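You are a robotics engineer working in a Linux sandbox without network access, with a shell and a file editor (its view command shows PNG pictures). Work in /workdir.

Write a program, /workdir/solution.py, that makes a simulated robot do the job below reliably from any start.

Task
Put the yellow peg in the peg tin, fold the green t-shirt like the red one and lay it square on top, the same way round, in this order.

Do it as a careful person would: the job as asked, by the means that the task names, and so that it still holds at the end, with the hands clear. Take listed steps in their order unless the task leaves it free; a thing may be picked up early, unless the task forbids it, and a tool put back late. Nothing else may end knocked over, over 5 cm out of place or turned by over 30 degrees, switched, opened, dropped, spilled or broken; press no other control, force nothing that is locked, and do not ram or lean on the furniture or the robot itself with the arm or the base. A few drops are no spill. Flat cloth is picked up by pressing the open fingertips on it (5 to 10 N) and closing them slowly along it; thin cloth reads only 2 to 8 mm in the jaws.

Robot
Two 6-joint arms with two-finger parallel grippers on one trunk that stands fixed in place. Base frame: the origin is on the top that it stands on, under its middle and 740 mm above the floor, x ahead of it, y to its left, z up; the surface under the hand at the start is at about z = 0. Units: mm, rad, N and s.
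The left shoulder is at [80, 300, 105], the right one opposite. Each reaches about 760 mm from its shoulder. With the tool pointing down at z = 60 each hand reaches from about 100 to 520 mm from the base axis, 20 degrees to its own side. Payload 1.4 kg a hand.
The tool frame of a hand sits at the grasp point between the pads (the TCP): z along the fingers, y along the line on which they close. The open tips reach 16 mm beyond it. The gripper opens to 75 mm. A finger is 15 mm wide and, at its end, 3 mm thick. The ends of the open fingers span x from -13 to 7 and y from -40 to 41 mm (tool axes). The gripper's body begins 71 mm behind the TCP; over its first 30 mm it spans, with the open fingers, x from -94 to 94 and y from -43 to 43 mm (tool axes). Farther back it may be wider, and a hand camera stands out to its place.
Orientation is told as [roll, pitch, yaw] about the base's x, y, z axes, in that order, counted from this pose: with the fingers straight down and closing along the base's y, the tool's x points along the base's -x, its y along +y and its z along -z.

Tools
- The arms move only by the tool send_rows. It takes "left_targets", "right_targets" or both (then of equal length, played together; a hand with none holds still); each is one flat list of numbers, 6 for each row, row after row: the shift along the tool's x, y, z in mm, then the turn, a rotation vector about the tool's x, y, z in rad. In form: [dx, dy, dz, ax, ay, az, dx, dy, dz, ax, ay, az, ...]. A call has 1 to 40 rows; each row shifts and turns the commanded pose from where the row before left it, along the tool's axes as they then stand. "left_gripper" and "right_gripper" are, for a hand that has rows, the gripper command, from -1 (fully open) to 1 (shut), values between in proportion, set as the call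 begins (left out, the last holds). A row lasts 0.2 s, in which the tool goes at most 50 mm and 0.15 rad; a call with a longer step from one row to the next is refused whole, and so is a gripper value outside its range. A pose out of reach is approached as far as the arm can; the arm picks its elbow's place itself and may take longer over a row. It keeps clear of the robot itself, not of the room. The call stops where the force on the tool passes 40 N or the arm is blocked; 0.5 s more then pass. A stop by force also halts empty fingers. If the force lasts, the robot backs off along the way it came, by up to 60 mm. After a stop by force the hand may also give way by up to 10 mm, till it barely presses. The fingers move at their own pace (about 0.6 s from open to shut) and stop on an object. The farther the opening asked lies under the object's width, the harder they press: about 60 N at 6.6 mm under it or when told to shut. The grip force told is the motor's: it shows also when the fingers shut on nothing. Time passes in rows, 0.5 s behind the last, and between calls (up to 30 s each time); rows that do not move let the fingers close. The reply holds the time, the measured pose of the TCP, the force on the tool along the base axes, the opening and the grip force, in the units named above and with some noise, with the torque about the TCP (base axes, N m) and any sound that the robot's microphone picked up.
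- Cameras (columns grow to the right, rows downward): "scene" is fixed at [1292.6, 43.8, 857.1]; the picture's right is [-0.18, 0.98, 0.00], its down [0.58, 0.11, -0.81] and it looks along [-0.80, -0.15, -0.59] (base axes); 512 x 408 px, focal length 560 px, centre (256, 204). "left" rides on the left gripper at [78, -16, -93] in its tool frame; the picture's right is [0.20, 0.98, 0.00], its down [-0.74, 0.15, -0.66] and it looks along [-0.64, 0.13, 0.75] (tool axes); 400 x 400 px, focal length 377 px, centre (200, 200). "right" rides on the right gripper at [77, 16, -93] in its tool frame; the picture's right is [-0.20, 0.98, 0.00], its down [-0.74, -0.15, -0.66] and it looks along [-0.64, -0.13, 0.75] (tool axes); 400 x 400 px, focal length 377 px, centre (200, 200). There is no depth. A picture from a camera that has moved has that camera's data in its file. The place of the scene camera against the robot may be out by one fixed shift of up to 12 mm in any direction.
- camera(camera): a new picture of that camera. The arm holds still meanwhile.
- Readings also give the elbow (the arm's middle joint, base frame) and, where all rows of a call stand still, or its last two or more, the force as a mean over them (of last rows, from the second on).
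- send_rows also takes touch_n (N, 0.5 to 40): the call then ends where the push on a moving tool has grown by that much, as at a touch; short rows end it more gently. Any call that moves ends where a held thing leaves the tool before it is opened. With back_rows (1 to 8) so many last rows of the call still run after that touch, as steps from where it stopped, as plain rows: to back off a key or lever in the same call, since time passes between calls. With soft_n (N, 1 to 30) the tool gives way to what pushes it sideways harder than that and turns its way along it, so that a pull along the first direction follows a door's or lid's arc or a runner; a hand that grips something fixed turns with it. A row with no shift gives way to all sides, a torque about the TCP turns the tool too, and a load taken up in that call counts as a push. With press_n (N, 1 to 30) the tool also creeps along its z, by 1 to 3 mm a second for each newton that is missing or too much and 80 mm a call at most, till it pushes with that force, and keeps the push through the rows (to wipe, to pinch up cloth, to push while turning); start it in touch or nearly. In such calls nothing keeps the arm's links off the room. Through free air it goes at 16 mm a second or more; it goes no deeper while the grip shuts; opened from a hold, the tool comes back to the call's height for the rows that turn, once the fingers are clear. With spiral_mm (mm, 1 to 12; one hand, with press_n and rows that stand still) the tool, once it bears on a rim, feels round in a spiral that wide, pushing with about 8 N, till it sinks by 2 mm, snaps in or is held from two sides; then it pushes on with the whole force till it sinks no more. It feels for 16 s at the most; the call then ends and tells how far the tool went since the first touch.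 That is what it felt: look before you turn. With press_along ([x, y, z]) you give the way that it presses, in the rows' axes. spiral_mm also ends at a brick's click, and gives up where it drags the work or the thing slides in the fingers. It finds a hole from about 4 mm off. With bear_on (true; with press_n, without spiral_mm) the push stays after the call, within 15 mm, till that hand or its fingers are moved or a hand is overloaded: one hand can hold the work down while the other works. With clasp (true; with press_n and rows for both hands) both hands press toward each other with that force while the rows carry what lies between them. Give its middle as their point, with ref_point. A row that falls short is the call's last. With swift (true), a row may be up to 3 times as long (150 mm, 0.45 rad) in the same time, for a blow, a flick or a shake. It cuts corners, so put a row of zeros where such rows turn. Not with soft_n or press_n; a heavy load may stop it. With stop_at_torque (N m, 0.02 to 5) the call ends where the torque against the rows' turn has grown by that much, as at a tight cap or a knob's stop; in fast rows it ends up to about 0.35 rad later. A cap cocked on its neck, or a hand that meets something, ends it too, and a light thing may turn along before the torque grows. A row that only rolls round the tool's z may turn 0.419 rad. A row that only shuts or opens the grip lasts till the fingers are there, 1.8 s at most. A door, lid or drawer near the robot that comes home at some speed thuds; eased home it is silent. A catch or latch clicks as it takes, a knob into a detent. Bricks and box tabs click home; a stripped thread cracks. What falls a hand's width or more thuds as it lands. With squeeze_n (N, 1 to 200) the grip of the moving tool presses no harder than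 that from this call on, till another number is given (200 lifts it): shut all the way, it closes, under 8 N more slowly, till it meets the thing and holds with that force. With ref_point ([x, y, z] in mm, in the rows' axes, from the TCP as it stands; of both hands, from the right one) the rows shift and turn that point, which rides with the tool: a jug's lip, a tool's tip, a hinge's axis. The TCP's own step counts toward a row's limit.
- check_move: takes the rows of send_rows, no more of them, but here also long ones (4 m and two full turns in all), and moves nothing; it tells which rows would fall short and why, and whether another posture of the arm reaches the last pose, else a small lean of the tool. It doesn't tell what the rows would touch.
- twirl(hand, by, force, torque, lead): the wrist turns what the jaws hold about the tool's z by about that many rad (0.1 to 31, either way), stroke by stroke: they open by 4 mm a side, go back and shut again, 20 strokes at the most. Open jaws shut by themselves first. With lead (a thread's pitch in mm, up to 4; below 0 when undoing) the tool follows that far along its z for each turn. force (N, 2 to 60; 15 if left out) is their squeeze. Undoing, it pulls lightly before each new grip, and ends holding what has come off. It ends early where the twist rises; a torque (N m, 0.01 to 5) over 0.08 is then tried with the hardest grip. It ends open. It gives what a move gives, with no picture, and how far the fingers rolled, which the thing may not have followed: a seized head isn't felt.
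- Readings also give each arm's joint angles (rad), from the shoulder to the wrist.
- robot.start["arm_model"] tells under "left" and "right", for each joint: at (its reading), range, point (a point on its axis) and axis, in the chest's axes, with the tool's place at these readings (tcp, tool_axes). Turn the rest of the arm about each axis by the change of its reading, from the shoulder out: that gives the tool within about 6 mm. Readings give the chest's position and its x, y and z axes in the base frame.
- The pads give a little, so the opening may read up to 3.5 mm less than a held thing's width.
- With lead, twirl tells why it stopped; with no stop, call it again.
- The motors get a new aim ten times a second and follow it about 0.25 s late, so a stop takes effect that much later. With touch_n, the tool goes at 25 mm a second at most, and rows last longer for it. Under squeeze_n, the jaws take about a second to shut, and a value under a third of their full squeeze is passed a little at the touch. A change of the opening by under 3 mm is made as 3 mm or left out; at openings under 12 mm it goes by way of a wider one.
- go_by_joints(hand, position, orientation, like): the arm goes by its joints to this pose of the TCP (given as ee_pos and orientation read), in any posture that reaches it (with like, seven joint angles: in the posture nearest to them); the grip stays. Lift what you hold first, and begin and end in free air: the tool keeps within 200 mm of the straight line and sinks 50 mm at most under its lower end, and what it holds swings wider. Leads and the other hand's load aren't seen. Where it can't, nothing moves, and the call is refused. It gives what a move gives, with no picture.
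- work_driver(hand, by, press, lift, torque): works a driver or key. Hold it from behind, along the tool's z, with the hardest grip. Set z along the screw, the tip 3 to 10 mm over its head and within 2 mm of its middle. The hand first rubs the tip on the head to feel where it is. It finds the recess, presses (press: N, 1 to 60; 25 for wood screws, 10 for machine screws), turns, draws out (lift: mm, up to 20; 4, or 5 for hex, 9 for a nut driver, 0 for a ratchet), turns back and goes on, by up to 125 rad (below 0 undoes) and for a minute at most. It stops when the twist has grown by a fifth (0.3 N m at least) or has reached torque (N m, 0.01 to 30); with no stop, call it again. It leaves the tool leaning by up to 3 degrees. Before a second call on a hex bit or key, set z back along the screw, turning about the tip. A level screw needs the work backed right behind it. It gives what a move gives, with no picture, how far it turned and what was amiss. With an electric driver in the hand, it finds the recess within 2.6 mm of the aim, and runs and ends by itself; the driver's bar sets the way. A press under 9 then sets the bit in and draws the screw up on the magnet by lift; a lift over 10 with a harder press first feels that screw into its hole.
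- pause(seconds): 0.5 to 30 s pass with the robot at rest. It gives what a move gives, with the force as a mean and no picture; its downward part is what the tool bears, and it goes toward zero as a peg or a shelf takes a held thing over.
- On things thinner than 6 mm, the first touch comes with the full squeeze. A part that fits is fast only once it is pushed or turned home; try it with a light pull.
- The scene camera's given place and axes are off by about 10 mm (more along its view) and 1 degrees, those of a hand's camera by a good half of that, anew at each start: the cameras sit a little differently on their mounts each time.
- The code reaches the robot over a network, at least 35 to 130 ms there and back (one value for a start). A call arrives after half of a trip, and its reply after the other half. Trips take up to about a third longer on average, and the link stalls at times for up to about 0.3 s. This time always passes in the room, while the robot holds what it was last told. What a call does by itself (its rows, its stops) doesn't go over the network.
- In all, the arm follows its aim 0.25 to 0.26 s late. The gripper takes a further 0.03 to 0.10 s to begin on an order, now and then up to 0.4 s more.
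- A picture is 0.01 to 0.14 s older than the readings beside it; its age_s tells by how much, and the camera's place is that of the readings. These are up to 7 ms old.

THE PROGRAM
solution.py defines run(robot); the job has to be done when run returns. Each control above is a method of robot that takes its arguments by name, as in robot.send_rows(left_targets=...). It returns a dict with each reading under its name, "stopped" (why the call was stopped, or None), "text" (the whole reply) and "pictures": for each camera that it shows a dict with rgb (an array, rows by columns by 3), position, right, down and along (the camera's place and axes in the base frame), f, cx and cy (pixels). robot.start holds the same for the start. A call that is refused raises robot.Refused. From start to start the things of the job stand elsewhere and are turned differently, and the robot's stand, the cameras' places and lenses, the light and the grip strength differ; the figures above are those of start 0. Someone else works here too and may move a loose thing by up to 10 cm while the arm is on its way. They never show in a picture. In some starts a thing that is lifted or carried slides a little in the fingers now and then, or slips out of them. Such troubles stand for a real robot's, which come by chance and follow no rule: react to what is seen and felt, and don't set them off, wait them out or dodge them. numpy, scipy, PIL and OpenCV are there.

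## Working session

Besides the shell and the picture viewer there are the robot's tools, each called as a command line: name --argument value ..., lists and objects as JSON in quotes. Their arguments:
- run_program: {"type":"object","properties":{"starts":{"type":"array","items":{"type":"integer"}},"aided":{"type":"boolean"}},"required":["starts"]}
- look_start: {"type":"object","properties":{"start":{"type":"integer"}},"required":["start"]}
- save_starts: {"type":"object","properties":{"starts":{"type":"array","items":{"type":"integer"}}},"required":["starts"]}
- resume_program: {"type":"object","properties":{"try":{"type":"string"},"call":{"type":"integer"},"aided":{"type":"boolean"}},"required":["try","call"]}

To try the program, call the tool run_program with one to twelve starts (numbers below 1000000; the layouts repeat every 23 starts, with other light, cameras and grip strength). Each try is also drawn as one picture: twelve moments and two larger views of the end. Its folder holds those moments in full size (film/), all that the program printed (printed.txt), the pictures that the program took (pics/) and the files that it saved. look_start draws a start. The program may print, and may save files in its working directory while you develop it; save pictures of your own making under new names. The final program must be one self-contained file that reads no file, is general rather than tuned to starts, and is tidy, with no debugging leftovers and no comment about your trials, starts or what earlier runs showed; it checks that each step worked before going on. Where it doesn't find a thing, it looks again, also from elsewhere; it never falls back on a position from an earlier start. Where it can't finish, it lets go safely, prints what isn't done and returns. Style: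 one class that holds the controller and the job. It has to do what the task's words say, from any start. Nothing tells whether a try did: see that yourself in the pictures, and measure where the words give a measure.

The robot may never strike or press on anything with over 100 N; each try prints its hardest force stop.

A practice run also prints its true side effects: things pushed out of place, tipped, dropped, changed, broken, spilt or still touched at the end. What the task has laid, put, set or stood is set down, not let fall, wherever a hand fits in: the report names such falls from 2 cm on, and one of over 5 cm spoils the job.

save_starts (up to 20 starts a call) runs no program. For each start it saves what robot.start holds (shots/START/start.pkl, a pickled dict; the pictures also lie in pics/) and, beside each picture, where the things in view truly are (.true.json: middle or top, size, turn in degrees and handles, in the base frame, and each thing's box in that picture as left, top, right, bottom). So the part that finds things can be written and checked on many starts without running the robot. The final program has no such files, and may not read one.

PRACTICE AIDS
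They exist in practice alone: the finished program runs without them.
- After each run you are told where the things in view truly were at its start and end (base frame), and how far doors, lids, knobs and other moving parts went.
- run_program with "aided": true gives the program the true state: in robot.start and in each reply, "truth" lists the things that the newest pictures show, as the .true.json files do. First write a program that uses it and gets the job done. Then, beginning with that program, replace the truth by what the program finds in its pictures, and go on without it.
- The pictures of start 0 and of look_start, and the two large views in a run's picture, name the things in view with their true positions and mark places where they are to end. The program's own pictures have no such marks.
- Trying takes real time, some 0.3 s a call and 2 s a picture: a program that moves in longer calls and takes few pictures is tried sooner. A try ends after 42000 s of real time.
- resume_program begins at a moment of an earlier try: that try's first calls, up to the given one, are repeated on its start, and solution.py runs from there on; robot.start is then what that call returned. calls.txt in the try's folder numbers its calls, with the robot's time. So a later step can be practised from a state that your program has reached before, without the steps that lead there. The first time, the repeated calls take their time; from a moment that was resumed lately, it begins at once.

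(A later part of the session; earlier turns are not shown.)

run_program --starts '[730,731,732,733,734,735,736,737,738,739,740,741]'

```text
start 730: the program ran to its end; ended at 416 s after 155 calls; force stops 0; side effects: none; picture: runs/065_start730/film.png
truly, at the start (base frame, mm): yellow peg middle [515.0, -236.0, 8.0], turned 60.0 degrees; camp tin top [469.0, -116.0, 4.0], turned 96.0 degrees; green t-shirt middle [355.0, 179.0, 2.0], its own corners (two of the hem, then the upper outer ends) [[591.0, 340.0, 2.0], [582.0, 7.0, 2.0], [233.0, -70.0, 3.0], [247.0, 434.0, 3.0]], the middle of its top edge [152.0, 184.0, 2.0], 100% lying open; dolly peg middle [477.0, -153.0, 12.0], turned -174.0 degrees; dolly peg middle [463.0, -135.0, 12.0], turned 6.0 degrees; peg tin middle [469.0, -116.0, 18.0], turned 96.0 degrees; lamp battery middle [270.0, -520.0, 141.0], turned 94.0 degrees; battery charger middle [440.0, -580.0, 150.0], turned -90.0 degrees; folded red t-shirt middle [321.0, 568.0, 31.0], turned 96.0 degrees; folded blue t-shirt middle [319.0, 573.0, 10.0], turned 93.0 degrees; lamp battery middle [270.0, -600.0, 141.0], turned 97.0 degrees; kitchen scale middle [120.0, -580.0, 129.0], turned 180.0 degrees
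truly, at the end (base frame, mm): yellow peg middle [466.0, -92.0, 12.0], turned 6.0 degrees; camp tin top [469.0, -116.0, 4.0], turned 96.0 degrees; green t-shirt middle [328.0, 566.0, 53.0], its own corners (two of the hem, then the upper outer ends) [[224.0, 508.0, 49.0], [226.0, 609.0, 49.0], [313.0, 519.0, 54.0], [300.0, 614.0, 53.0]], the middle of its top edge [226.0, 552.0, 50.0], 26% lying open; lamp battery middle [270.0, -520.0, 141.0], turned 94.0 degrees; lamp battery middle [270.0, -600.0, 141.0], turned 97.0 degrees; kitchen scale middle [120.0, -580.0, 129.0], turned 180.0 degrees; battery charger middle [440.0, -580.0, 150.0], turned -90.0 degrees; folded red t-shirt middle [321.0, 568.0, 31.0], turned 96.0 degrees
The peg is in the tin and the green shirt lies folded on the red one.

start 731: the program ran to its end; ended at 331 s after 136 calls; force stops 0; side effects: none; picture: runs/065_start731/film.png
truly, at the start (base frame, mm): yellow peg middle [427.0, -303.0, 8.0], turned -94.0 degrees; camp tin top [312.0, -202.0, 4.0], turned 112.0 degrees; green t-shirt middle [355.0, 145.0, 2.0], its own corners (two of the hem, then the upper outer ends) [[573.0, 328.0, 2.0], [598.0, -4.0, 2.0], [262.0, -114.0, 2.0], [221.0, 388.0, 3.0]], the middle of its top edge [153.0, 129.0, 2.0], 100% lying open; dolly peg middle [331.0, -235.0, 12.0], turned -158.0 degrees; dolly peg middle [313.0, -222.0, 12.0], turned 22.0 degrees; peg tin middle [312.0, -202.0, 18.0], turned 112.0 degrees; lamp battery middle [270.0, -520.0, 141.0], turned 94.0 degrees; folded red t-shirt middle [449.0, 556.0, 31.0], turned 60.0 degrees; battery charger middle [440.0, -580.0, 150.0], turned -90.0 degrees; folded blue t-shirt middle [456.0, 558.0, 10.0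], turned 57.0 degrees; battery charger power button middle [482.0, -628.0, 183.0], slid to -0.0 (shut 0.0, open 3.0); kitchen scale tare button middle [65.0, -494.0, 139.0], slid to -0.0 (shut 0.0, open 2.0); kitchen scale middle [120.0, -580.0, 129.0], turned 180.0 degrees
truly, at the end (base frame, mm): yellow peg middle [308.0, -184.0, 12.0], turned -156.0 degrees; camp tin top [312.0, -202.0, 4.0], turned 112.0 degrees; green t-shirt middle [447.0, 551.0, 53.0], its own corners (two of the hem, then the upper outer ends) [[344.0, 589.0, 49.0], [388.0, 639.0, 47.0], [416.0, 536.0, 54.0], [449.0, 610.0, 51.0]], the middle of its top edge [356.0, 599.0, 49.0], 27% lying open; lamp battery middle [270.0, -520.0, 141.0], turned 94.0 degrees; lamp battery middle [270.0, -600.0, 141.0], turned 97.0 degrees; kitchen scale middle [120.0, -580.0, 129.0], turned 180.0 degrees; battery charger middle [440.0, -580.0, 150.0], turned -90.0 degrees; battery charger power button middle [482.0, -628.0, 183.0], slid to -0.0 (shut 0.0, open 3.0); dolly peg middle [331.0, -235.0, 12.0], turned -158.0 degrees; dolly peg middle [313.0, -222.0, 12.0], turned 22.0 degrees; peg tin middle [312.0, -202.0, 18.0], turned 112.0 degrees; folded red t-shirt middle [448.0, 556.0, 31.0], turned 60.0 degrees; wax tin middle [270.0, -800.0, 130.0], turned 90.0 degrees
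truly, parts that move: battery charger power button slides from 0 (shut) to 3 (open) mm: -0 at the start, -0 to -0 on the way, -0 at the end; kitchen scale tare button slides from 0 (shut) to 2 (open) mm: -0 at the start, -0 to -0 on the way, -0 at the end
The peg is in the tin and the green shirt lies folded on the red one.

start 732: the program ran to its end; ended at 369 s after 145 calls; force stops 0; side effects: none; picture: runs/065_start732/film.png
truly, at the start (base frame, mm): yellow peg middle [509.0, -238.0, 8.0], turned 66.0 degrees; camp tin top [352.0, -314.0, 4.0], turned 55.0 degrees; green t-shirt middle [321.0, 61.0, 2.0], its own corners (two of the hem, then the upper outer ends) [[538.0, 246.0, 2.0], [565.0, -85.0, 2.0], [227.0, -199.0, 3.0], [186.0, 304.0, 3.0]], the middle of its top edge [119.0, 45.0, 2.0], 100% lying open; peg tin middle [352.0, -314.0, 18.0], turned 55.0 degrees; dolly peg middle [336.0, -326.0, 12.0], turned -35.0 degrees; dolly peg middle [335.0, -348.0, 12.0], turned 145.0 degrees; folded red t-shirt middle [486.0, 396.0, 31.0], turned 94.0 degrees; folded blue t-shirt middle [484.0, 403.0, 10.0], turned 91.0 degrees
truly, at the end (base frame, mm): yellow peg middle [374.0, -295.0, 12.0], turned -37.0 degrees; camp tin top [352.0, -314.0, 4.0], turned 55.0 degrees; green t-shirt middle [494.0, 401.0, 54.0], its own corners (two of the hem, then the upper outer ends) [[387.0, 367.0, 57.0], [393.0, 446.0, 46.0], [487.0, 358.0, 56.0], [466.0, 443.0, 50.0]], the middle of its top edge [394.0, 381.0, 53.0], 27% lying open; dolly peg middle [335.0, -348.0, 12.0], turned 145.0 degrees; dolly peg middle [336.0, -326.0, 12.0], turned -35.0 degrees; peg tin middle [352.0, -314.0, 18.0], turned 55.0 degrees; folded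 red t-shirt middle [486.0, 396.0, 31.0], turned 94.0 degrees; folded blue t-shirt middle [484.0, 403.0, 10.0], turned 91.0 degrees
The peg is in the tin and the green shirt lies folded on the red one.

start 733: the program ran to its end; ended at 409 s after 155 calls; force stops 0; side effects: none; picture: runs/065_start733/film.png
truly, at the start (base frame, mm): yellow peg middle [550.0, -78.0, 8.0], turned 119.0 degrees; camp tin top [404.0, -212.0, 4.0], turned 94.0 degrees; green t-shirt middle [325.0, 166.0, 2.0], its own corners (two of the hem, then the upper outer ends) [[563.0, 323.0, 2.0], [549.0, -10.0, 2.0], [199.0, -81.0, 3.0], [221.0, 423.0, 3.0]], the middle of its top edge [122.0, 175.0, 2.0], 100% lying open; dolly peg middle [412.0, -250.0, 12.0], turned -176.0 degrees; dolly peg middle [398.0, -231.0, 12.0], turned 4.0 degrees; peg tin middle [404.0, -212.0, 18.0], turned 94.0 degrees
truly, at the end (base frame, mm): yellow peg middle [407.0, -187.0, 12.0], turned -177.0 degrees; camp tin top [404.0, -212.0, 4.0], turned 94.0 degrees; green t-shirt middle [384.0, 551.0, 53.0], its own corners (two of the hem, then the upper outer ends) [[284.0, 536.0, 49.0], [280.0, 589.0, 49.0], [361.0, 505.0, 55.0], [363.0, 601.0, 51.0]], the middle of its top edge [276.0, 551.0, 48.0], 26% lying open; lamp battery middle [270.0, -520.0, 141.0], turned 94.0 degrees; kitchen scale tare button middle [65.0, -494.0, 139.0], slid to -0.0 (shut 0.0, open 2.0); kitchen scale middle [120.0, -580.0, 129.0], turned 180.0 degrees; battery charger middle [440.0, -580.0, 150.0], turned -90.0 degrees; dolly peg middle [398.0, -231.0, 12.0], turned 4.0 degrees; dolly peg middle [412.0, -250.0, 12.0], turned -176.0 degrees; peg tin middle [404.0, -212.0, 18.0],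 turned 94.0 degrees
truly, parts that move: kitchen scale tare button slides from 0 (shut) to 2 (open) mm: -0 at the start, -0 to -0 on the way, -0 at the end
The peg is in the tin and the green shirt lies folded on the red one.

start 734: the program ran to its end; ended at 232 s after 85 calls; force stops 0; side effects: none; picture: runs/065_start734/film.png
truly, at the start (base frame, mm): yellow peg middle [565.0, -92.0, 8.0], turned -67.0 degrees; camp tin top [395.0, -203.0, 4.0], turned 111.0 degrees; green t-shirt middle [329.0, 167.0, 2.0], its own corners (two of the hem, then the upper outer ends) [[573.0, 315.0, 2.0], [547.0, -17.0, 2.0], [195.0, -75.0, 3.0], [234.0, 428.0, 3.0]], the middle of its top edge [127.0, 183.0, 2.0], 100% lying open; dolly peg middle [413.0, -237.0, 12.0], turned -159.0 degrees; dolly peg middle [395.0, -224.0, 12.0], turned 21.0 degrees; peg tin middle [395.0, -203.0, 18.0], turned 111.0 degrees; folded red t-shirt middle [323.0, 544.0, 31.0], turned 89.0 degrees; folded blue t-shirt middle [324.0, 554.0, 10.0], turned 86.0 degrees; kitchen scale middle [120.0, -580.0, 129.0], turned 180.0 degrees
truly, at the end (base frame, mm): yellow peg middle [395.0, -185.0, 12.0], turned -159.0 degrees; camp tin top [395.0, -203.0, 4.0], turned 111.0 degrees; green t-shirt middle [323.0, 180.0, 8.0], its own corners (two of the hem, then the upper outer ends) [[554.0, 189.0, 8.0], [539.0, 95.0, 8.0], [224.0, 180.0, 9.0], [195.0, 158.0, 22.0]], the middle of its top edge [127.0, 197.0, 2.0], 52% lying open; lamp battery middle [270.0, -520.0, 141.0], turned 94.0 degrees; kitchen scale middle [120.0, -580.0, 129.0], turned 180.0 degrees; battery charger middle [440.0, -580.0, 150.0], turned -90.0 degrees; folded red t-shirt middle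 [323.0, 544.0, 31.0], turned 89.0 degrees; folded blue t-shirt middle [324.0, 554.0, 10.0], turned 86.0 degrees; dolly peg middle [395.0, -224.0, 12.0], turned 21.0 degrees; dolly peg middle [413.0, -237.0, 12.0], turned -159.0 degrees; peg tin middle [395.0, -203.0, 18.0], turned 111.0 degrees
Stopped: the right arm is blocked on its way. Not done: folding the shirt across, turning the shirt, lining the shirt up with the pile, laying the shirt on the pile, squaring the shirt on the pile.

start 735: the program ran to its end; ended at 347 s after 136 calls; force stops 0; side effects: none; picture: runs/065_start735/film.png
truly, at the start (base frame, mm): yellow peg middle [464.0, -291.0, 8.0], turned -58.0 degrees; camp tin top [262.0, -186.0, 4.0], turned 66.0 degrees; green t-shirt middle [338.0, 168.0, 2.0], its own corners (two of the hem, then the upper outer ends) [[582.0, 315.0, 2.0], [555.0, -17.0, 2.0], [203.0, -75.0, 3.0], [244.0, 428.0, 3.0]], the middle of its top edge [136.0, 184.0, 2.0], 100% lying open; dolly peg middle [251.0, -223.0, 12.0], turned 156.0 degrees; peg tin middle [262.0, -186.0, 18.0], turned 66.0 degrees; dolly peg middle [248.0, -201.0, 12.0], turned -24.0 degrees; folded red t-shirt middle [467.0, 524.0, 31.0], turned 98.0 degrees; lamp battery middle [270.0, -520.0, 141.0], turned 94.0 degrees; folded blue t-shirt middle [465.0, 528.0, 10.0], turned 95.0 degrees; battery charger middle [440.0, -580.0, 150.0], turned -90.0 degrees; kitchen scale tare button middle [65.0, -494.0, 139.0], slid to -0.0 (shut 0.0, open 2.0); kitchen scale middle [120.0, -580.0, 129.0], turned 180.0 degrees
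truly, at the end (base frame, mm): yellow peg middle [275.0, -162.0, 12.0], turned -24.0 degrees; camp tin top [262.0, -186.0, 4.0], turned 66.0 degrees; green t-shirt middle [470.0, 528.0, 53.0], its own corners (two of the hem, then the upper outer ends) [[374.0, 466.0, 52.0], [364.0, 563.0, 47.0], [446.0, 525.0, 51.0], [431.0, 559.0, 47.0]], the middle of its top edge [368.0, 523.0, 49.0], 28% lying open; lamp battery middle [270.0, -520.0, 141.0], turned 94.0 degrees; lamp battery middle [270.0, -600.0, 141.0], turned 97.0 degrees; kitchen scale middle [120.0, -580.0, 129.0], turned 180.0 degrees; battery charger middle [440.0, -580.0, 150.0], turned -90.0 degrees; dolly peg middle [251.0, -223.0, 12.0], turned 156.0 degrees; dolly peg middle [248.0, -201.0, 12.0], turned -24.0 degrees; peg tin middle [262.0, -186.0, 18.0], turned 66.0 degrees; folded red t-shirt middle [467.0, 524.0, 31.0], turned 98.0 degrees; folded blue t-shirt middle [465.0, 528.0, 10.0], turned 95.0 degrees
truly, parts that move: kitchen scale tare button slides from 0 (shut) to 2 (open) mm: -0 at the start, -0 to -0 on the way, -0 at the end
The peg is in the tin and the green shirt lies folded on the red one.

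start 736: the program ran to its end; ended at 322 s after 133 calls; force stops 0; side effects: none; picture: runs/065_start736/film.png
truly, at the start (base frame, mm): yellow peg middle [463.0, -185.0, 8.0], turned -22.0 degrees; camp tin top [386.0, -327.0, 4.0], turned 112.0 degrees; green t-shirt middle [419.0, 60.0, 2.0], its own corners (two of the hem, then the upper outer ends) [[650.0, 227.0, 2.0], [650.0, -106.0, 2.0], [304.0, -192.0, 3.0], [304.0, 312.0, 3.0]], the middle of its top edge [216.0, 60.0, 2.0], 100% lying open; peg tin middle [386.0, -327.0, 18.0], turned 112.0 degrees; dolly peg middle [387.0, -348.0, 12.0], turned 22.0 degrees; dolly peg middle [405.0, -361.0, 12.0], turned -158.0 degrees; folded red t-shirt middle [502.0, 479.0, 31.0], turned 98.0 degrees; folded blue t-shirt middle [500.0, 482.0, 10.0], turned 96.0 degrees; lamp battery middle [320.0, -620.0, 141.0], turned 94.0 degrees; battery charger middle [490.0, -680.0, 150.0], turned -90.0 degrees; lamp battery middle [320.0, -700.0, 141.0], turned 97.0 degrees; kitchen scale middle [170.0, -680.0, 129.0], turned 180.0 degrees
truly, at the end (base frame, mm): yellow peg middle [379.0, -311.0, 12.0], turned 23.0 degrees; camp tin top [386.0, -327.0, 4.0], turned 112.0 degrees; green t-shirt middle [503.0, 483.0, 54.0], its own corners (two of the hem, then the upper outer ends) [[413.0, 427.0, 49.0], [410.0, 518.0, 43.0], [489.0, 429.0, 55.0], [455.0, 508.0, 47.0]], the middle of its top edge [403.0, 451.0, 48.0], 27% lying open; lamp battery middle [320.0, -620.0, 141.0], turned 94.0 degrees; dolly peg middle [387.0, -348.0, 12.0], turned 22.0 degrees; peg tin middle [386.0, -327.0, 18.0], turned 112.0 degrees; dolly peg middle [405.0, -361.0, 12.0], turned -158.0 degrees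; kitchen scale middle [170.0, -680.0, 129.0], turned 180.0 degrees; lamp battery middle [320.0, -700.0, 141.0], turned 97.0 degrees; folded red t-shirt middle [501.0, 479.0, 31.0], turned 98.0 degrees; folded blue t-shirt middle [500.0, 482.0, 10.0], turned 96.0 degrees; battery charger middle [490.0, -680.0, 150.0], turned -90.0 degrees
The peg is in the tin and the green shirt lies folded on the red one.

start 737: the program ran to its end; ended at 367 s after 151 calls; force stops 0; side effects: none; picture: runs/065_start737/film.png
truly, at the start (base frame, mm): yellow peg middle [559.0, -326.0, 8.0], turned -97.0 degrees; camp tin top [369.0, -279.0, 4.0], turned 101.0 degrees; green t-shirt middle [328.0, 71.0, 2.0], its own corners (two of the hem, then the upper outer ends) [[566.0, 228.0, 2.0], [552.0, -105.0, 2.0], [203.0, -176.0, 3.0], [224.0, 328.0, 3.0]], the middle of its top edge [125.0, 80.0, 2.0], 100% lying open; dolly peg middle [381.0, -316.0, 12.0], turned -169.0 degrees; dolly peg middle [365.0, -299.0, 12.0], turned 11.0 degrees; peg tin middle [369.0, -279.0, 18.0], turned 101.0 degrees; folded red t-shirt middle [439.0, 394.0, 31.0], turned 89.0 degrees; folded blue t-shirt middle [440.0, 404.0, 10.0], turned 86.0 degrees
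truly, at the end (base frame, mm): yellow peg middle [369.0, -260.0, 12.0], turned -169.0 degrees; camp tin top [369.0, -279.0, 4.0], turned 101.0 degrees; green t-shirt middle [446.0, 399.0, 53.0], its own corners (two of the hem, then the upper outer ends) [[338.0, 368.0, 52.0], [366.0, 460.0, 47.0], [415.0, 348.0, 55.0], [419.0, 439.0, 49.0]], the middle of its top edge [342.0, 405.0, 50.0], 28% lying open; dolly peg middle [365.0, -299.0, 12.0], turned 11.0 degrees; dolly peg middle [381.0, -316.0, 12.0], turned -169.0 degrees; folded red t-shirt middle [439.0, 394.0, 31.0], turned 89.0 degrees; peg tin middle [369.0, -279.0, 18.0], turned 101.0 degrees; folded blue t-shirt middle [440.0, 404.0, 10.0], turned 86.0 degrees
The peg is in the tin and the green shirt lies folded on the red one.

start 738: the program ran to its end; ended at 390 s after 159 calls; force stops 0; side effects: none; picture: runs/065_start738/film.png
truly, at the start (base frame, mm): yellow peg middle [523.0, -414.0, 8.0], turned -25.0 degrees; camp tin top [428.0, -303.0, 4.0], turned 96.0 degrees; green t-shirt middle [337.0, 27.0, 2.0], its own corners (two of the hem, then the upper outer ends) [[569.0, 192.0, 2.0], [568.0, -141.0, 2.0], [221.0, -225.0, 3.0], [223.0, 280.0, 3.0]], the middle of its top edge [134.0, 28.0, 2.0], 100% lying open; lamp battery middle [270.0, -670.0, 141.0], turned 94.0 degrees; folded red t-shirt middle [320.0, 418.0, 31.0], turned 96.0 degrees; folded blue t-shirt middle [318.0, 422.0, 10.0], turned 94.0 degrees; kitchen scale middle [120.0, -730.0, 129.0], turned 180.0 degrees; lamp battery middle [270.0, -750.0, 141.0], turned 97.0 degrees; dolly peg middle [423.0, -322.0, 12.0], turned 6.0 degrees; dolly peg middle [437.0, -340.0, 12.0], turned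 -174.0 degrees; peg tin middle [428.0, -303.0, 18.0], turned 96.0 degrees
truly, at the end (base frame, mm): yellow peg middle [428.0, -284.0, 12.0], turned 5.0 degrees; camp tin top [428.0, -303.0, 4.0], turned 96.0 degrees; green t-shirt middle [324.0, 421.0, 54.0], its own corners (two of the hem, then the upper outer ends) [[227.0, 378.0, 49.0], [228.0, 452.0, 48.0], [304.0, 423.0, 51.0], [288.0, 454.0, 49.0]], the middle of its top edge [219.0, 415.0, 50.0], 27% lying open; folded red t-shirt middle [320.0, 418.0, 31.0], turned 96.0 degrees; lamp battery middle [270.0, -670.0, 141.0], turned 94.0 degrees; dolly peg middle [423.0, -322.0, 12.0], turned 6.0 degrees; dolly peg middle [437.0, -340.0, 12.0], turned -174.0 degrees; peg tin middle [428.0, -303.0, 18.0], turned 96.0 degrees; lamp battery middle [270.0, -750.0, 141.0], turned 97.0 degrees; kitchen scale middle [120.0, -730.0, 129.0], turned 180.0 degrees
The peg is in the tin and the green shirt lies folded on the red one.

start 739: the program ran to its end; ended at 406 s after 159 calls; force stops 0; side effects: none; picture: runs/065_start739/film.png
truly, at the start (base frame, mm): yellow peg middle [563.0, -205.0, 8.0], turned -58.0 degrees; camp tin top [492.0, -324.0, 4.0], turned 95.0 degrees; green t-shirt middle [296.0, 48.0, 2.0], its own corners (two of the hem, then the upper outer ends) [[532.0, 208.0, 2.0], [523.0, -125.0, 2.0], [174.0, -201.0, 3.0], [189.0, 303.0, 2.0]], the middle of its top edge [93.0, 54.0, 2.0], 100% lying open; dolly peg middle [487.0, -343.0, 12.0], turned 5.0 degrees; peg tin middle [492.0, -324.0, 18.0], turned 95.0 degrees; dolly peg middle [501.0, -361.0, 12.0], turned -175.0 degrees; folded red t-shirt middle [444.0, 461.0, 31.0], turned 104.0 degrees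; folded blue t-shirt middle [442.0, 463.0, 10.0], turned 102.0 degrees; battery charger middle [440.0, -680.0, 150.0], turned -90.0 degrees; battery charger power button middle [482.0, -728.0, 183.0], slid to -0.0 (shut 0.0, open 3.0)
truly, at the end (base frame, mm): yellow peg middle [490.0, -310.0, 12.0], turned 6.0 degrees; camp tin top [492.0, -324.0, 4.0], turned 95.0 degrees; green t-shirt middle [451.0, 468.0, 53.0], its own corners (two of the hem, then the upper outer ends) [[357.0, 415.0, 49.0], [347.0, 470.0, 49.0], [444.0, 411.0, 55.0], [407.0, 497.0, 51.0]], the middle of its top edge [350.0, 438.0, 50.0], 27% lying open; lamp battery middle [270.0, -620.0, 141.0], turned 94.0 degrees; folded red t-shirt middle [444.0, 461.0, 31.0], turned 104.0 degrees; lamp battery middle [270.0, -700.0, 141.0], turned 97.0 degrees; folded blue t-shirt middle [442.0, 463.0, 10.0], turned 102.0 degrees; kitchen scale middle [120.0, -680.0, 129.0], turned 180.0 degrees; battery charger middle [440.0, -680.0, 150.0], turned -90.0 degrees; dolly peg middle [487.0, -343.0, 12.0], turned 5.0 degrees; dolly peg middle [501.0, -361.0, 12.0], turned -175.0 degrees; peg tin middle [492.0, -324.0, 18.0], turned 95.0 degrees; battery charger power button middle [482.0, -728.0, 183.0], slid to -0.0 (shut 0.0, open 3.0)
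truly, parts that move: battery charger power button slides from 0 (shut) to 3 (open) mm: -0 at the start, -0 to -0 on the way, -0 at the end
The peg is in the tin and the green shirt lies folded on the red one.

start 740: the program ran to its end; ended at 220 s after 82 calls; force stops 0; side effects: none; picture: runs/065_start740/film.png
truly, at the start (base frame, mm): yellow peg middle [503.0, -175.0, 8.0], turned -135.0 degrees; camp tin top [326.0, -231.0, 4.0], turned 99.0 degrees; green t-shirt middle [357.0, 184.0, 2.0], its own corners (two of the hem, then the upper outer ends) [[599.0, 336.0, 2.0], [577.0, 3.0, 2.0], [226.0, -60.0, 3.0], [259.0, 444.0, 3.0]], the middle of its top edge [155.0, 197.0, 2.0], 100% lying open; dolly peg middle [337.0, -268.0, 12.0], turned -171.0 degrees; dolly peg middle [322.0, -251.0, 12.0], turned 9.0 degrees; peg tin middle [326.0, -231.0, 18.0], turned 99.0 degrees; lamp battery middle [270.0, -520.0, 141.0], turned 94.0 degrees; battery charger middle [440.0, -580.0, 150.0], turned -90.0 degrees; lamp battery middle [270.0, -600.0, 141.0], turned 97.0 degrees; kitchen scale middle [120.0, -580.0, 129.0], turned 180.0 degrees
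truly, at the end (base frame, mm): yellow peg middle [329.0, -208.0, 12.0], turned -172.0 degrees; camp tin top [326.0, -231.0, 4.0], turned 99.0 degrees; green t-shirt middle [350.0, 181.0, 7.0], its own corners (two of the hem, then the upper outer ends) [[576.0, 171.0, 8.0], [572.0, 111.0, 8.0], [252.0, 248.0, 15.0], [234.0, 132.0, 28.0]], the middle of its top edge [154.0, 196.0, 2.0], 50% lying open; lamp battery middle [270.0, -520.0, 141.0], turned 94.0 degrees; lamp battery middle [270.0, -600.0, 141.0], turned 97.0 degrees; kitchen scale middle [120.0, -580.0, 129.0], turned 180.0 degrees; battery charger middle [440.0, -580.0, 150.0], turned -90.0 degrees; dolly peg middle [337.0, -268.0, 12.0], turned -171.0 degrees; dolly peg middle [322.0, -251.0, 12.0], turned 9.0 degrees; peg tin middle [326.0, -231.0, 18.0], turned 99.0 degrees; folded red t-shirt middle [460.0, 587.0, 31.0], turned 124.0 degrees; folded blue t-shirt middle [458.0, 598.0, 10.0], turned 122.0 degrees; wax tin middle [270.0, -800.0, 130.0], turned 90.0 degrees
Stopped: the right arm is blocked on its way. Not done: folding the shirt across, turning the shirt, lining the shirt up with the pile, laying the shirt on the pile, squaring the shirt on the pile.

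start 741: the program ran to its end; ended at 370 s after 140 calls; force stops 0; side effects: none; picture: runs/065_start741/film.png
truly, at the start (base frame, mm): yellow peg middle [425.0, -208.0, 8.0], turned -144.0 degrees; camp tin top [286.0, -239.0, 4.0], turned 84.0 degrees; green t-shirt middle [366.0, 131.0, 2.0], its own corners (two of the hem, then the upper outer ends) [[599.0, 295.0, 2.0], [596.0, -38.0, 2.0], [249.0, -120.0, 3.0], [254.0, 385.0, 3.0]], the middle of its top edge [163.0, 133.0, 2.0], 100% lying open; dolly peg middle [287.0, -277.0, 12.0], turned 174.0 degrees; peg tin middle [286.0, -239.0, 18.0], turned 84.0 degrees; dolly peg middle [277.0, -257.0, 12.0], turned -6.0 degrees; battery charger middle [440.0, -580.0, 150.0], turned -90.0 degrees; folded red t-shirt middle [375.0, 580.0, 31.0], turned 103.0 degrees; lamp battery middle [270.0, -600.0, 141.0], turned 97.0 degrees; kitchen scale middle [120.0, -580.0, 129.0], turned 180.0 degrees
truly, at the end (base frame, mm): yellow peg middle [289.0, -207.0, 12.0], turned 174.0 degrees; camp tin top [286.0, -239.0, 4.0], turned 84.0 degrees; green t-shirt middle [382.0, 579.0, 53.0], its own corners (two of the hem, then the upper outer ends) [[282.0, 519.0, 48.0], [277.0, 602.0, 45.0], [373.0, 512.0, 56.0], [337.0, 614.0, 56.0]], the middle of its top edge [281.0, 560.0, 49.0], 26% lying open; lamp battery middle [270.0, -520.0, 141.0], turned 94.0 degrees; lamp battery middle [270.0, -600.0, 141.0], turned 97.0 degrees; kitchen scale middle [120.0, -580.0, 129.0], turned 180.0 degrees; battery charger middle [440.0, -580.0, 150.0], turned -90.0 degrees; dolly peg middle [287.0, -277.0, 12.0], turned 174.0 degrees; dolly peg middle [277.0, -257.0, 12.0], turned -6.0 degrees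; peg tin middle [286.0, -239.0, 18.0], turned 84.0 degrees; folded red t-shirt middle [375.0, 580.0, 31.0], turned 103.0 degrees
The peg is in the tin and the green shirt lies folded on the red one.
```

```bash
cd /workdir && tail -14 runs/065_start734/calls.txt && tail -14 runs/065_start740/calls.txt && ls runs/065_start734/film runs/065_start740/film; cat dev/mk.sh; cat dev/tail.py; cat dev/coll.py | head -60; cat dev/fake.py
```

```text
72 201.8 s send_rows
73 202.7 s send_rows
74 202.8 s camera
75 211.1 s send_rows
76 211.2 s camera
77 215.4 s send_rows
78 219.4 s send_rows
79 220.3 s send_rows
80 221.5 s send_rows
81 222.9 s send_rows
82 225.7 s send_rows
83 226.9 s send_rows
84 228.3 s send_rows
85 232.0 s send_rows
69 181.6 s camera
70 190.9 s send_rows
71 191.0 s camera
72 199.6 s send_rows
73 199.6 s camera
74 203.3 s send_rows
75 207.3 s send_rows
76 208.0 s send_rows
77 209.2 s send_rows
78 210.6 s send_rows
79 213.4 s send_rows
80 214.5 s send_rows
81 215.9 s send_rows
82 219.8 s send_rows
runs/065_start734/film:
00_0s.png
01_14s.png
02_35s.png
03_50s.png
04_70s.png
05_88s.png
06_107s.png
07_124s.png
08_156s.png
09_177s.png
10_215s.png
11_232s.png

runs/065_start740/film:
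00_0s.png
01_13s.png
02_35s.png
03_50s.png
04_63s.png
05_81s.png
06_94s.png
07_121s.png
08_138s.png
09_156s.png
10_200s.png
11_220s.png
#!/bin/bash
cd /workdir; cat dev/job.py dev/tail.py $1 > solution.py; python3 -c "compile(open('solution.py').read(),'s','exec')"


# ---- practice only
import os, sys, time, pickle, re, copy
class Dev(Job):
    def __init__(s, robot):
        sys.stdout = open('out.txt', 'w', buffering=1); s.t0 = time.time(); s.n = 0; s.log = []; s.stage = ''; s.truth = {}; s.pics = 0
        s.start = int(re.search(r'start(\d+)', os.getcwd()).group(1))
        class Proxy:
            start = robot.start; Refused = robot.Refused
            def __getattr__(p, name):
                def call(**k):
                    r = getattr(robot, name)(**k); s.n += 1
                    for t in r.get('truth') or []: s.truth[t['name']] = t
                    e = dict(n=s.n, stage=s.stage, name=name, k={a: b for a, b in k.items() if 'targets' not in a}, r={a: b for a, b in r.items() if a != 'pictures'})
                    if name == 'camera': s.pics += 1; e['pic'] = s.pics
                    s.log.append(e); return r
                return call
        if RESUME:
            s.shirt_field = Job(type('R', (), {'start': pickle.load(open('/workdir/shots/3/start.pkl', 'rb'))})).shirt_field
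            s.__dict__.update(pickle.load(open(RESUME, 'rb'))); s.robot = Proxy(); s.t0 = time.time(); s.log = []; s.pics = 0; s.readings = {**s.readings, **robot.start}; s.skip = s.stage
        else: s.skip = None; super().__init__(Proxy())
    def say(s, *a): print(f"#{s.n} t={s.readings['time']} w={time.time()-s.t0:.0f}", *a)
    def move(s, paths, gap=None, **k):
        ok = super().move(paths, gap, **k); who = sys._getframe(1).f_code.co_name
        if who != 'travel' or not ok:
            for h in paths:
                s.say(who, h, s.tip(h).round(), 'err', (s.tip(h) - s.tip(h, paths[h][-1])).round(), 'F', np.round(s.readings[h + '_contact_force']), 'gap', s.gap(h))
        if not ok: s.say('!!', s.readings['stopped'], [l for l in s.readings['text'].split('\n') if 'reach' in l])
        snd = [l for l in s.readings['text'].split('\n') if 'sound' in l or 'heard' in l]
        if snd: s.say('!!', snd)
        if who in SCENE and s.stage[:3] in 'fol,lay' and paths and min(s.tip(h)[2] for h in paths) < 75: s.robot.camera(camera='scene'); s.tell()
        return ok
    def look(s, hand):
        shot = super().look(hand); p, R = s.camera_pose(shot); s.log[-1].update(p=p, R=R, f=shot.focal, cloth=copy.copy(s.cloth), size=copy.copy(s.size), pile=s.pile); return shot
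    def survey(s, hand, target, slant, find, name, shots=()):
        def f(shots):
            r = find(shots); s.say('find', name, 'pic', s.pics, np.round(r[0], 1), round(r[1], 2)); return r
        r = super().survey(hand, target, slant, f, name, shots); t = s.truth.get({'the peg tin': 'peg tin', 'the yellow peg': 'yellow peg', 'the red shirt': 'folded red t-shirt'}.get(name, 'green t-shirt'), {})
        t and print('      truth', {k: v for k, v in t.items() if k in ('centre', 'yaw', 'tilt', 'neck', 'top_z', 'own_corners', 'foot_top_z')}); return r
    def fit_arms(s, shots):
        r = super().fit_arms(shots); s.say('calib', round(r, 1), s.cloth.round(1)); return r
    def locate_sleeve(s, hand, first):
        r = super().locate_sleeve(hand, first); s.say('sleeve', s.cloth.round(1), 'other', round(r, 1)); return r
    def locate_neck(s, hand, neck):
        r = super().locate_neck(hand, neck); s.say('neck', hand, neck.round(1), None if r is None else (r - neck).round(1)); return r
    def locate_hem(s, neck):
        r = super().locate_hem(neck); s.say('hem', round(r, 1)); return r
    def tell(s):
        if 'truth' not in s.robot.start: return
        t = s.truth.get('green t-shirt')
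        if t: s.say('TRUTH', t['neck'], t['own_corners'], t['centre'], t['top_z'])
    def measure_cloth(s, *a):
        r = super().measure_cloth(*a); s.tell(); return r
    def find_tin(s, shots, *a):
        r = super().find_tin(shots, *a)
        if s.gap('right') < 30 and len(shots) == 1: s.say('held tin', r[0], round(r[1], 2))
        return r
    def measure_on_pile(s):
        p = super().measure_on_pile(); s.log[-1]['tag'] = 'm'; u, v = p.T; b = v[u > u.max() - 70]; c = v[u < u.min() + 70]
        s.say('REP hull', p.min(0).round(), p.max(0).round(), 'ang', round(wrap(cv2.minAreaRect(p.astype('f4'))[2], 90)), 'fold', round((b.max() + b.min()) / 2), 'collar', round((c.max() + c.min()) / 2)); s.report(); return p
    def report(s):
        if 'truth' not in s.robot.start: return
        t = s.truth.get('green t-shirt'); r = s.truth.get('folded red t-shirt'); T = pickle.load(open('/workdir/dev/layouts.pkl', 'rb'))[s.start % 23]['folded red t-shirt']; P = np.r_[T['centre'][:2], T['yaw'] - 90]
        C = local(P, np.array(t['corners'])[:, :2]); C = C[np.argsort(np.arctan2(C[:, 1], C[:, 0]))]
        s.say('REP   true', C.round().astype(int).tolist(), 'ang', round(bearing(C[1] - C[0] + C[2] - C[3])), 'hem', local(P, np.array(t['own_corners'])[:2, 0:2])[:, 0].round(), 'neck', local(P, t['neck'][:2]).round(), 'top', t['top_z'], 'red', r and local(P, r['centre'][:2]).round())
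    def square_up(s):
        try:
            s.measure_on_pile(); super().square_up()
        finally:
            pickle.dump(dict(cloth=s.cloth, size=s.size, pile=s.pile), open('end.pkl', 'wb')); s.stage = 'side'
            try:
                a = np.r_[s.pile[:2], wrap(s.pile[2], 180)]; s.travel('left', s.reach('left', spot(a, (0, -120)), 135, attitude(a[2] + 90, 20))); s.look('left')
            except RuntimeError: pass
    def steps(s):
        def wrapped(n, f):
            def g():
                if s.skip and s.skip != n: return
                s.skip = None; s.stage = n; s.say('=====', n)
                pickle.dump({k: v for k, v in s.__dict__.items() if k not in ('robot', 'log', 'shirt_field', 'readings')}|{'readings': {k: v for k, v in s.readings.items() if k != 'pictures'}}, open(f'state_{s.n}.pkl', 'wb'))
                try: f()
                finally: pickle.dump(s.log, open('log.pkl', 'wb'))
            return n, g
        return [wrapped(*x) for x in super().steps()]
RESUME = None
SCENE = ()
def run(robot): Dev(robot).run()
"""sphere model of the arms, fitted to check_move answers"""
import sys; sys.path.insert(0,'/workdir/dev')
from kin import *
import glob,re,os
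st=pickle.load(open('/workdir/shots/3/start.pkl','rb')); K={h:Kin(st,h) for h in('left','right')}
def frames(h,q):
    k=K[h]; R=np.eye(3);t=np.zeros(3);out=[]
    for i in range(6):
        r=rotm(k.ax[i],q[i]-k.at[i]); t=t+R@(k.pt[i]-r@k.pt[i]); R=R@r
        out.append((R@k.pt[i]+t,R))
    out.append((R@k.tcp+t,R@k.R)); return out
kl=K['left']; P=kl.pt
S=[(0,[10,0,-20+50],45),(0,[15,0,50],40)]+[(1,(P[2]-P[1])*w,33) for w in(.2,.4,.6,.8,1)]+[(2,(P[3]-P[2])*w+[0,0,25],33) for w in(.25,.5,.75)]+[(3,[0,0,0],38),(3,[45,0,-60],35),(3,[60,0,-75],30),(5,[0,0,30],33),(5,[0,0,-10],35)]+[(6,p,r) for p,r in(([-70,0,-90],28),([-35,0,-88],35),([0,20,-85],25),([0,-20,-85],25),([40,0,-90],22),([80,0,-95],22),([0,0,-45],28),([0,0,-5],20))]
link=np.array([s[0] for s in S]); X0=np.array([list(s[1])+[s[2]] for s in S],float)
def world(F,X,h):
    c=X[:,:3]*([1,1,1] if h=='left' else [1,-1,1])
    return F[0][:,link]+np.einsum('nsij,sj->nsi',F[1][:,link],c)
def pack(h,Q):
    F=[frames(h,q) for q in Q]; return np.array([[f[0] for f in a] for a in F]),np.array([[f[1] for f in a] for a in F])
A,B=np.where(link>=3)[0],np.where(link<=1)[0]
def clear(FL,FR,X,pole):
    W=[world(FL,X,'left'),world(FR,X,'right')]; r=X[:,3]; M=np.where(link>=2)[0]
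    o=(np.linalg.norm(W[0][:,M,None]-W[1][:,None,M],axis=-1)-r[M,None]-r[M]).reshape(len(W[0]),-1).min(1)
    b=[np.minimum((np.linalg.norm(w[:,A,None]-w[:,None,B],axis=-1)-r[A,None]-r[B]).reshape(len(w),-1).min(1),(np.linalg.norm(w[:,A,:2],axis=-1)-r[A]-pole).min(1)) for w in W]
    return o,b[0],b[1]
def clearance(ql,qr):
    X,pole=MODEL; return [float(v[0]) for v in clear(pack('left',[ql]),pack('right',[qr]),X,pole)]
if __name__=='__main__':
    from scipy.optimize import least_squares
    D=sum((pickle.load(open(f,'rb')) for f in glob.glob('/workdir/runs/*/coll.pkl')),[])
    FL,FR=(pack(h,[d[0][h] for d in D]) for h in K)
    T=[dict((a,c) for a,c in re.findall(r'(left|right) hand would fall short: row [\d, ]+ \(row \d+: ([^;)]*)',d[1])) for d in D]
    yo=np.array([-1 if any('other' in v for v in t.values()) and not any('body' in v for v in t.values()) else 0 if t else 1 for t in T])
    yb=[np.array([1 if h not in t else -1 if 'body' in t[h] else 0 for t in T]) for h in K]
    def res(x):
        o,l,r=clear(FL,FR,x[:-1].reshape(-1,4),x[-1]); y=np.r_[yo,yb[0],yb[1]]; m=np.r_[o,l,r]*y
        return np.r_[np.sqrt(np.logaddexp(0,-m/3))*(y!=0),(x-x0)/40]
    x0=np.r_[X0.ravel(),45]; x=least_squares(res,x0,max_nfev=25,diff_step=None,x_scale=10).x
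    o,l,r=clear(FL,FR,x[:-1].reshape(-1,4),x[-1])
    for n,v,y in(('other',o,yo),('left',l,yb[0]),('right',r,yb[1])): print(n,(y<0).sum(),'wrong',(v*y<0).sum(),np.sort(v[v*y<0]).round())
    print(np.c_[link,x[:-1].reshape(-1,4)].round(),x[-1]); pickle.dump((x[:-1].reshape(-1,4),x[-1]),open('/workdir/dev/coll.pkl','wb'))
else: MODEL=pickle.load(open('/workdir/dev/coll.pkl','rb'))
"""kinematic stand-in, only to catch programming errors before a real try"""
import sys,os,pickle,json,numpy as np,importlib.util
sys.path.insert(0,'/workdir/dev')
from kin import *
import coll
class Fake:
    class Refused(Exception): pass
    def __init__(s,i):
        s.start=pickle.load(open(f'/workdir/shots/{i}/start.pkl','rb'))
        T={}
        for c in ('scene','left','right'):
            for t in json.load(open(f'/workdir/shots/{i}/pics/000_{c}.true.json'))['things']: T[t['name']]=t
        T={**pickle.load(open('/workdir/dev/layouts.pkl','rb'))[i%23],**T}; s.start['truth']=list(T.values()); s.r=dict(s.start)
        s.k={h:Kin(s.start,h) for h in('left','right')}; s.q={h:s.k[h].at.copy() for h in s.k}
        s.c={h:(np.array(s.r[h+'_ee_pos']),rpy(s.r[h+'_orientation'])) for h in s.k}; s.trace=[]
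    def send_rows(s,**kw):
        s.r=dict(s.r); m=3 if kw.get('swift') else 1
        rows={h:np.array(kw[h+'_targets']).reshape(-1,6) for h in s.k if h+'_targets' in kw}
        n=len(next(iter(rows.values()))); assert 1<=n<=40
        for i in range(n):
            for h,rr in rows.items():
                r=rr[i]; assert np.linalg.norm(r[:3])<=50*m and np.linalg.norm(r[3:])<=.15*m,r
                p,R=s.c[h]; s.c[h]=(p+R@r[:3],R@Rot.from_rotvec(r[3:]).as_matrix())
                s.q[h],e=s.k[h].ik(*s.c[h],s.q[h],margin=0)
                if e>2: print('   !! short',h,i,round(e),s.c[h][0].round(),s.q[h].round(2))
            c=coll.clearance(s.q['left'],s.q['right'])
            if min(c)<10: print('   !! near',i,np.round(c))
            s.trace.append({h:s.q[h].copy() for h in s.q})
        for h in rows:
            p,R=s.k[h].fk(s.q[h]); s.r[h+'_ee_pos']=list(p); s.r[h+'_orientation']=list(Rot.from_matrix(R@R0).as_euler('xyz'))
            s.r[h+'_joint angles']=list(np.insert(s.q[h],2,0))
            if h+'_gripper' in kw: s.r[h+'_finger_gap']=max(5,37.5*(1-kw[h+'_gripper']))
        s.r['time']=round(s.r['time']+.2*n+.6,1); return s.r
    def camera(s,camera): return {k:s.r[k] for k in ('pictures','truth','text','stopped')}
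    def pause(s,seconds): return s.r
if __name__=='__main__':
    sp=importlib.util.spec_from_file_location('sol','/workdir/solution.py'); m=importlib.util.module_from_spec(sp); sp.loader.exec_module(m)
    for a in sys.argv[1:]:
        i=int(a); d=f'/tmp/fake/0_start{i}'; os.makedirs(d,exist_ok=True); os.chdir(d); print('=====',i)
        m.run(Fake(i if os.path.exists(f'/workdir/shots/{i}') else i%23))
```

View /workdir/runs/065_start734/film.png

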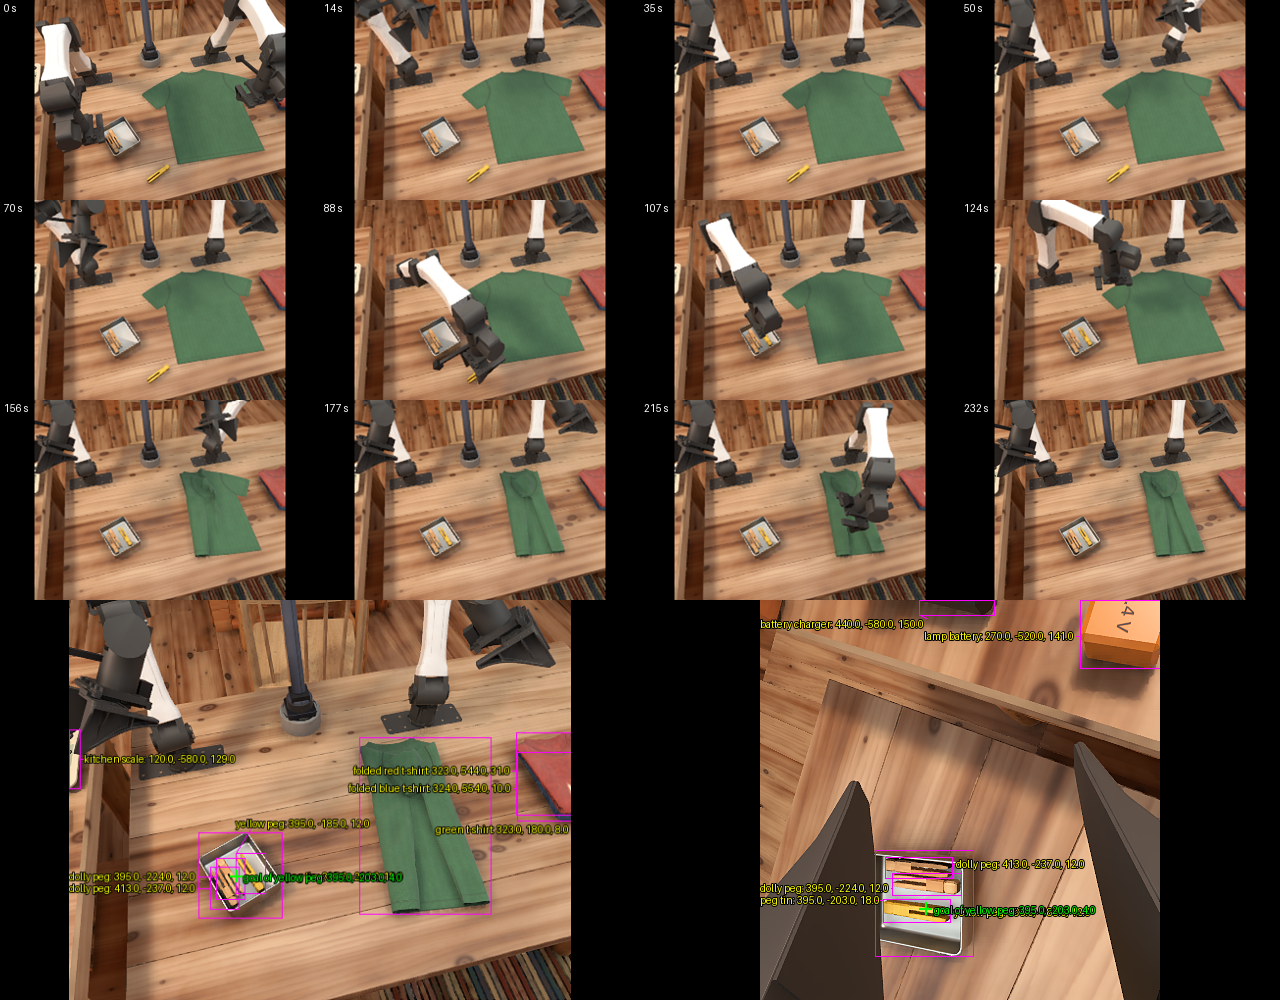

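View /workdir/runs/065_start740/film.png

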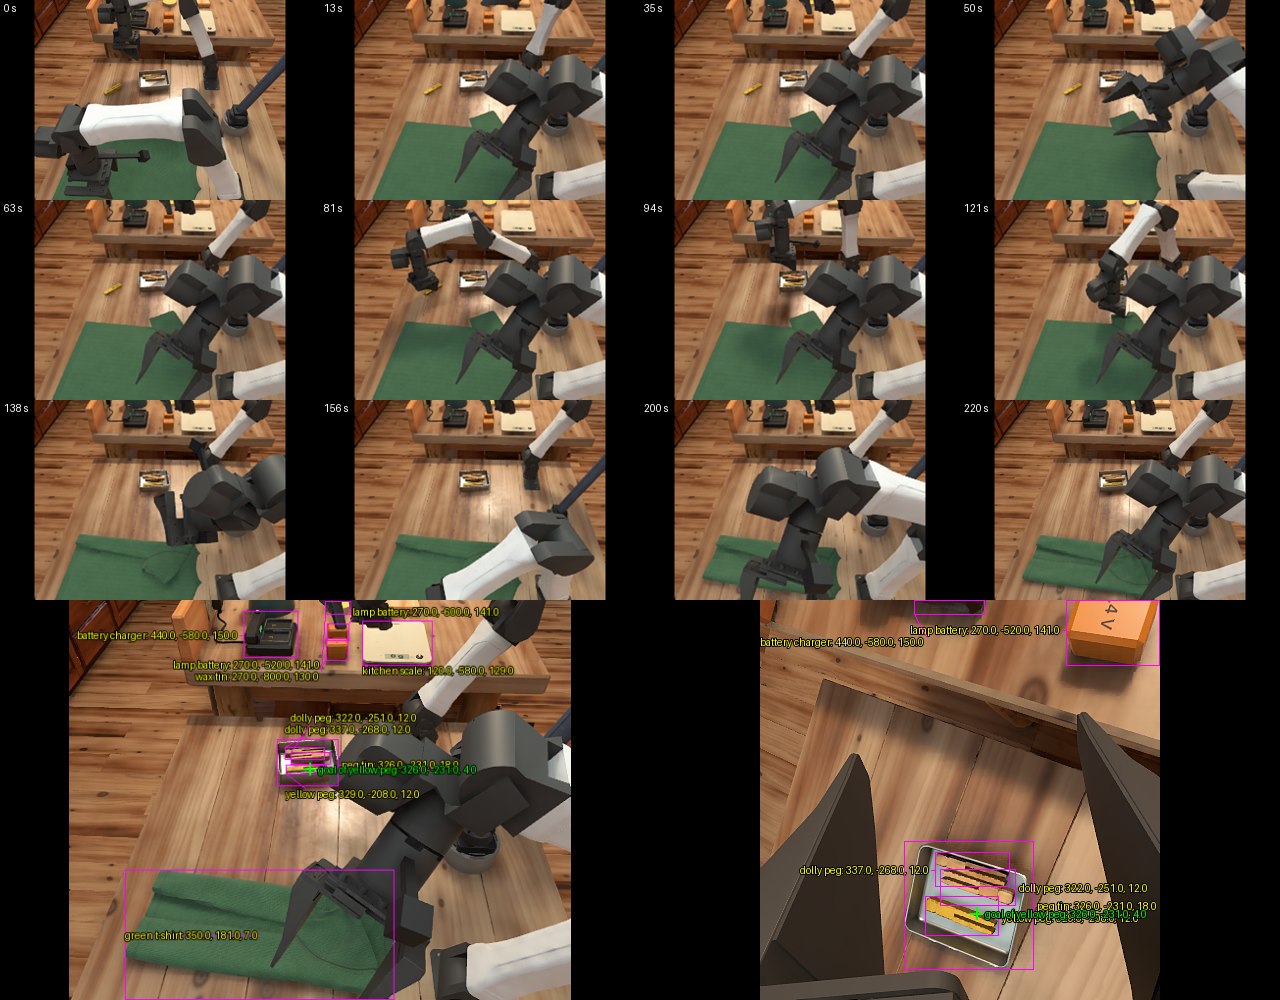

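save_starts --starts '[730,731,732,733,734,735,736,737,738,739,740,741]'

```text
shots/730: start.pkl, pics/000_scene.true.json, pics/000_right.true.json, pics/000_left.true.json
shots/731: start.pkl, pics/000_scene.true.json, pics/000_right.true.json, pics/000_left.true.json
shots/732: start.pkl, pics/000_scene.true.json, pics/000_right.true.json, pics/000_left.true.json
shots/733: start.pkl, pics/000_scene.true.json, pics/000_right.true.json, pics/000_left.true.json
shots/734: start.pkl, pics/000_scene.true.json, pics/000_right.true.json, pics/000_left.true.json
shots/735: start.pkl, pics/000_scene.true.json, pics/000_right.true.json, pics/000_left.true.json
shots/736: start.pkl, pics/000_scene.true.json, pics/000_right.true.json, pics/000_left.true.json
shots/737: start.pkl, pics/000_scene.true.json, pics/000_right.true.json, pics/000_left.true.json
shots/738: start.pkl, pics/000_scene.true.json, pics/000_right.true.json, pics/000_left.true.json
shots/739: start.pkl, pics/000_scene.true.json, pics/000_right.true.json, pics/000_left.true.json
shots/740: start.pkl, pics/000_scene.true.json, pics/000_right.true.json, pics/000_left.true.json
shots/741: start.pkl, pics/000_scene.true.json, pics/000_right.true.json, pics/000_left.true.json
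```

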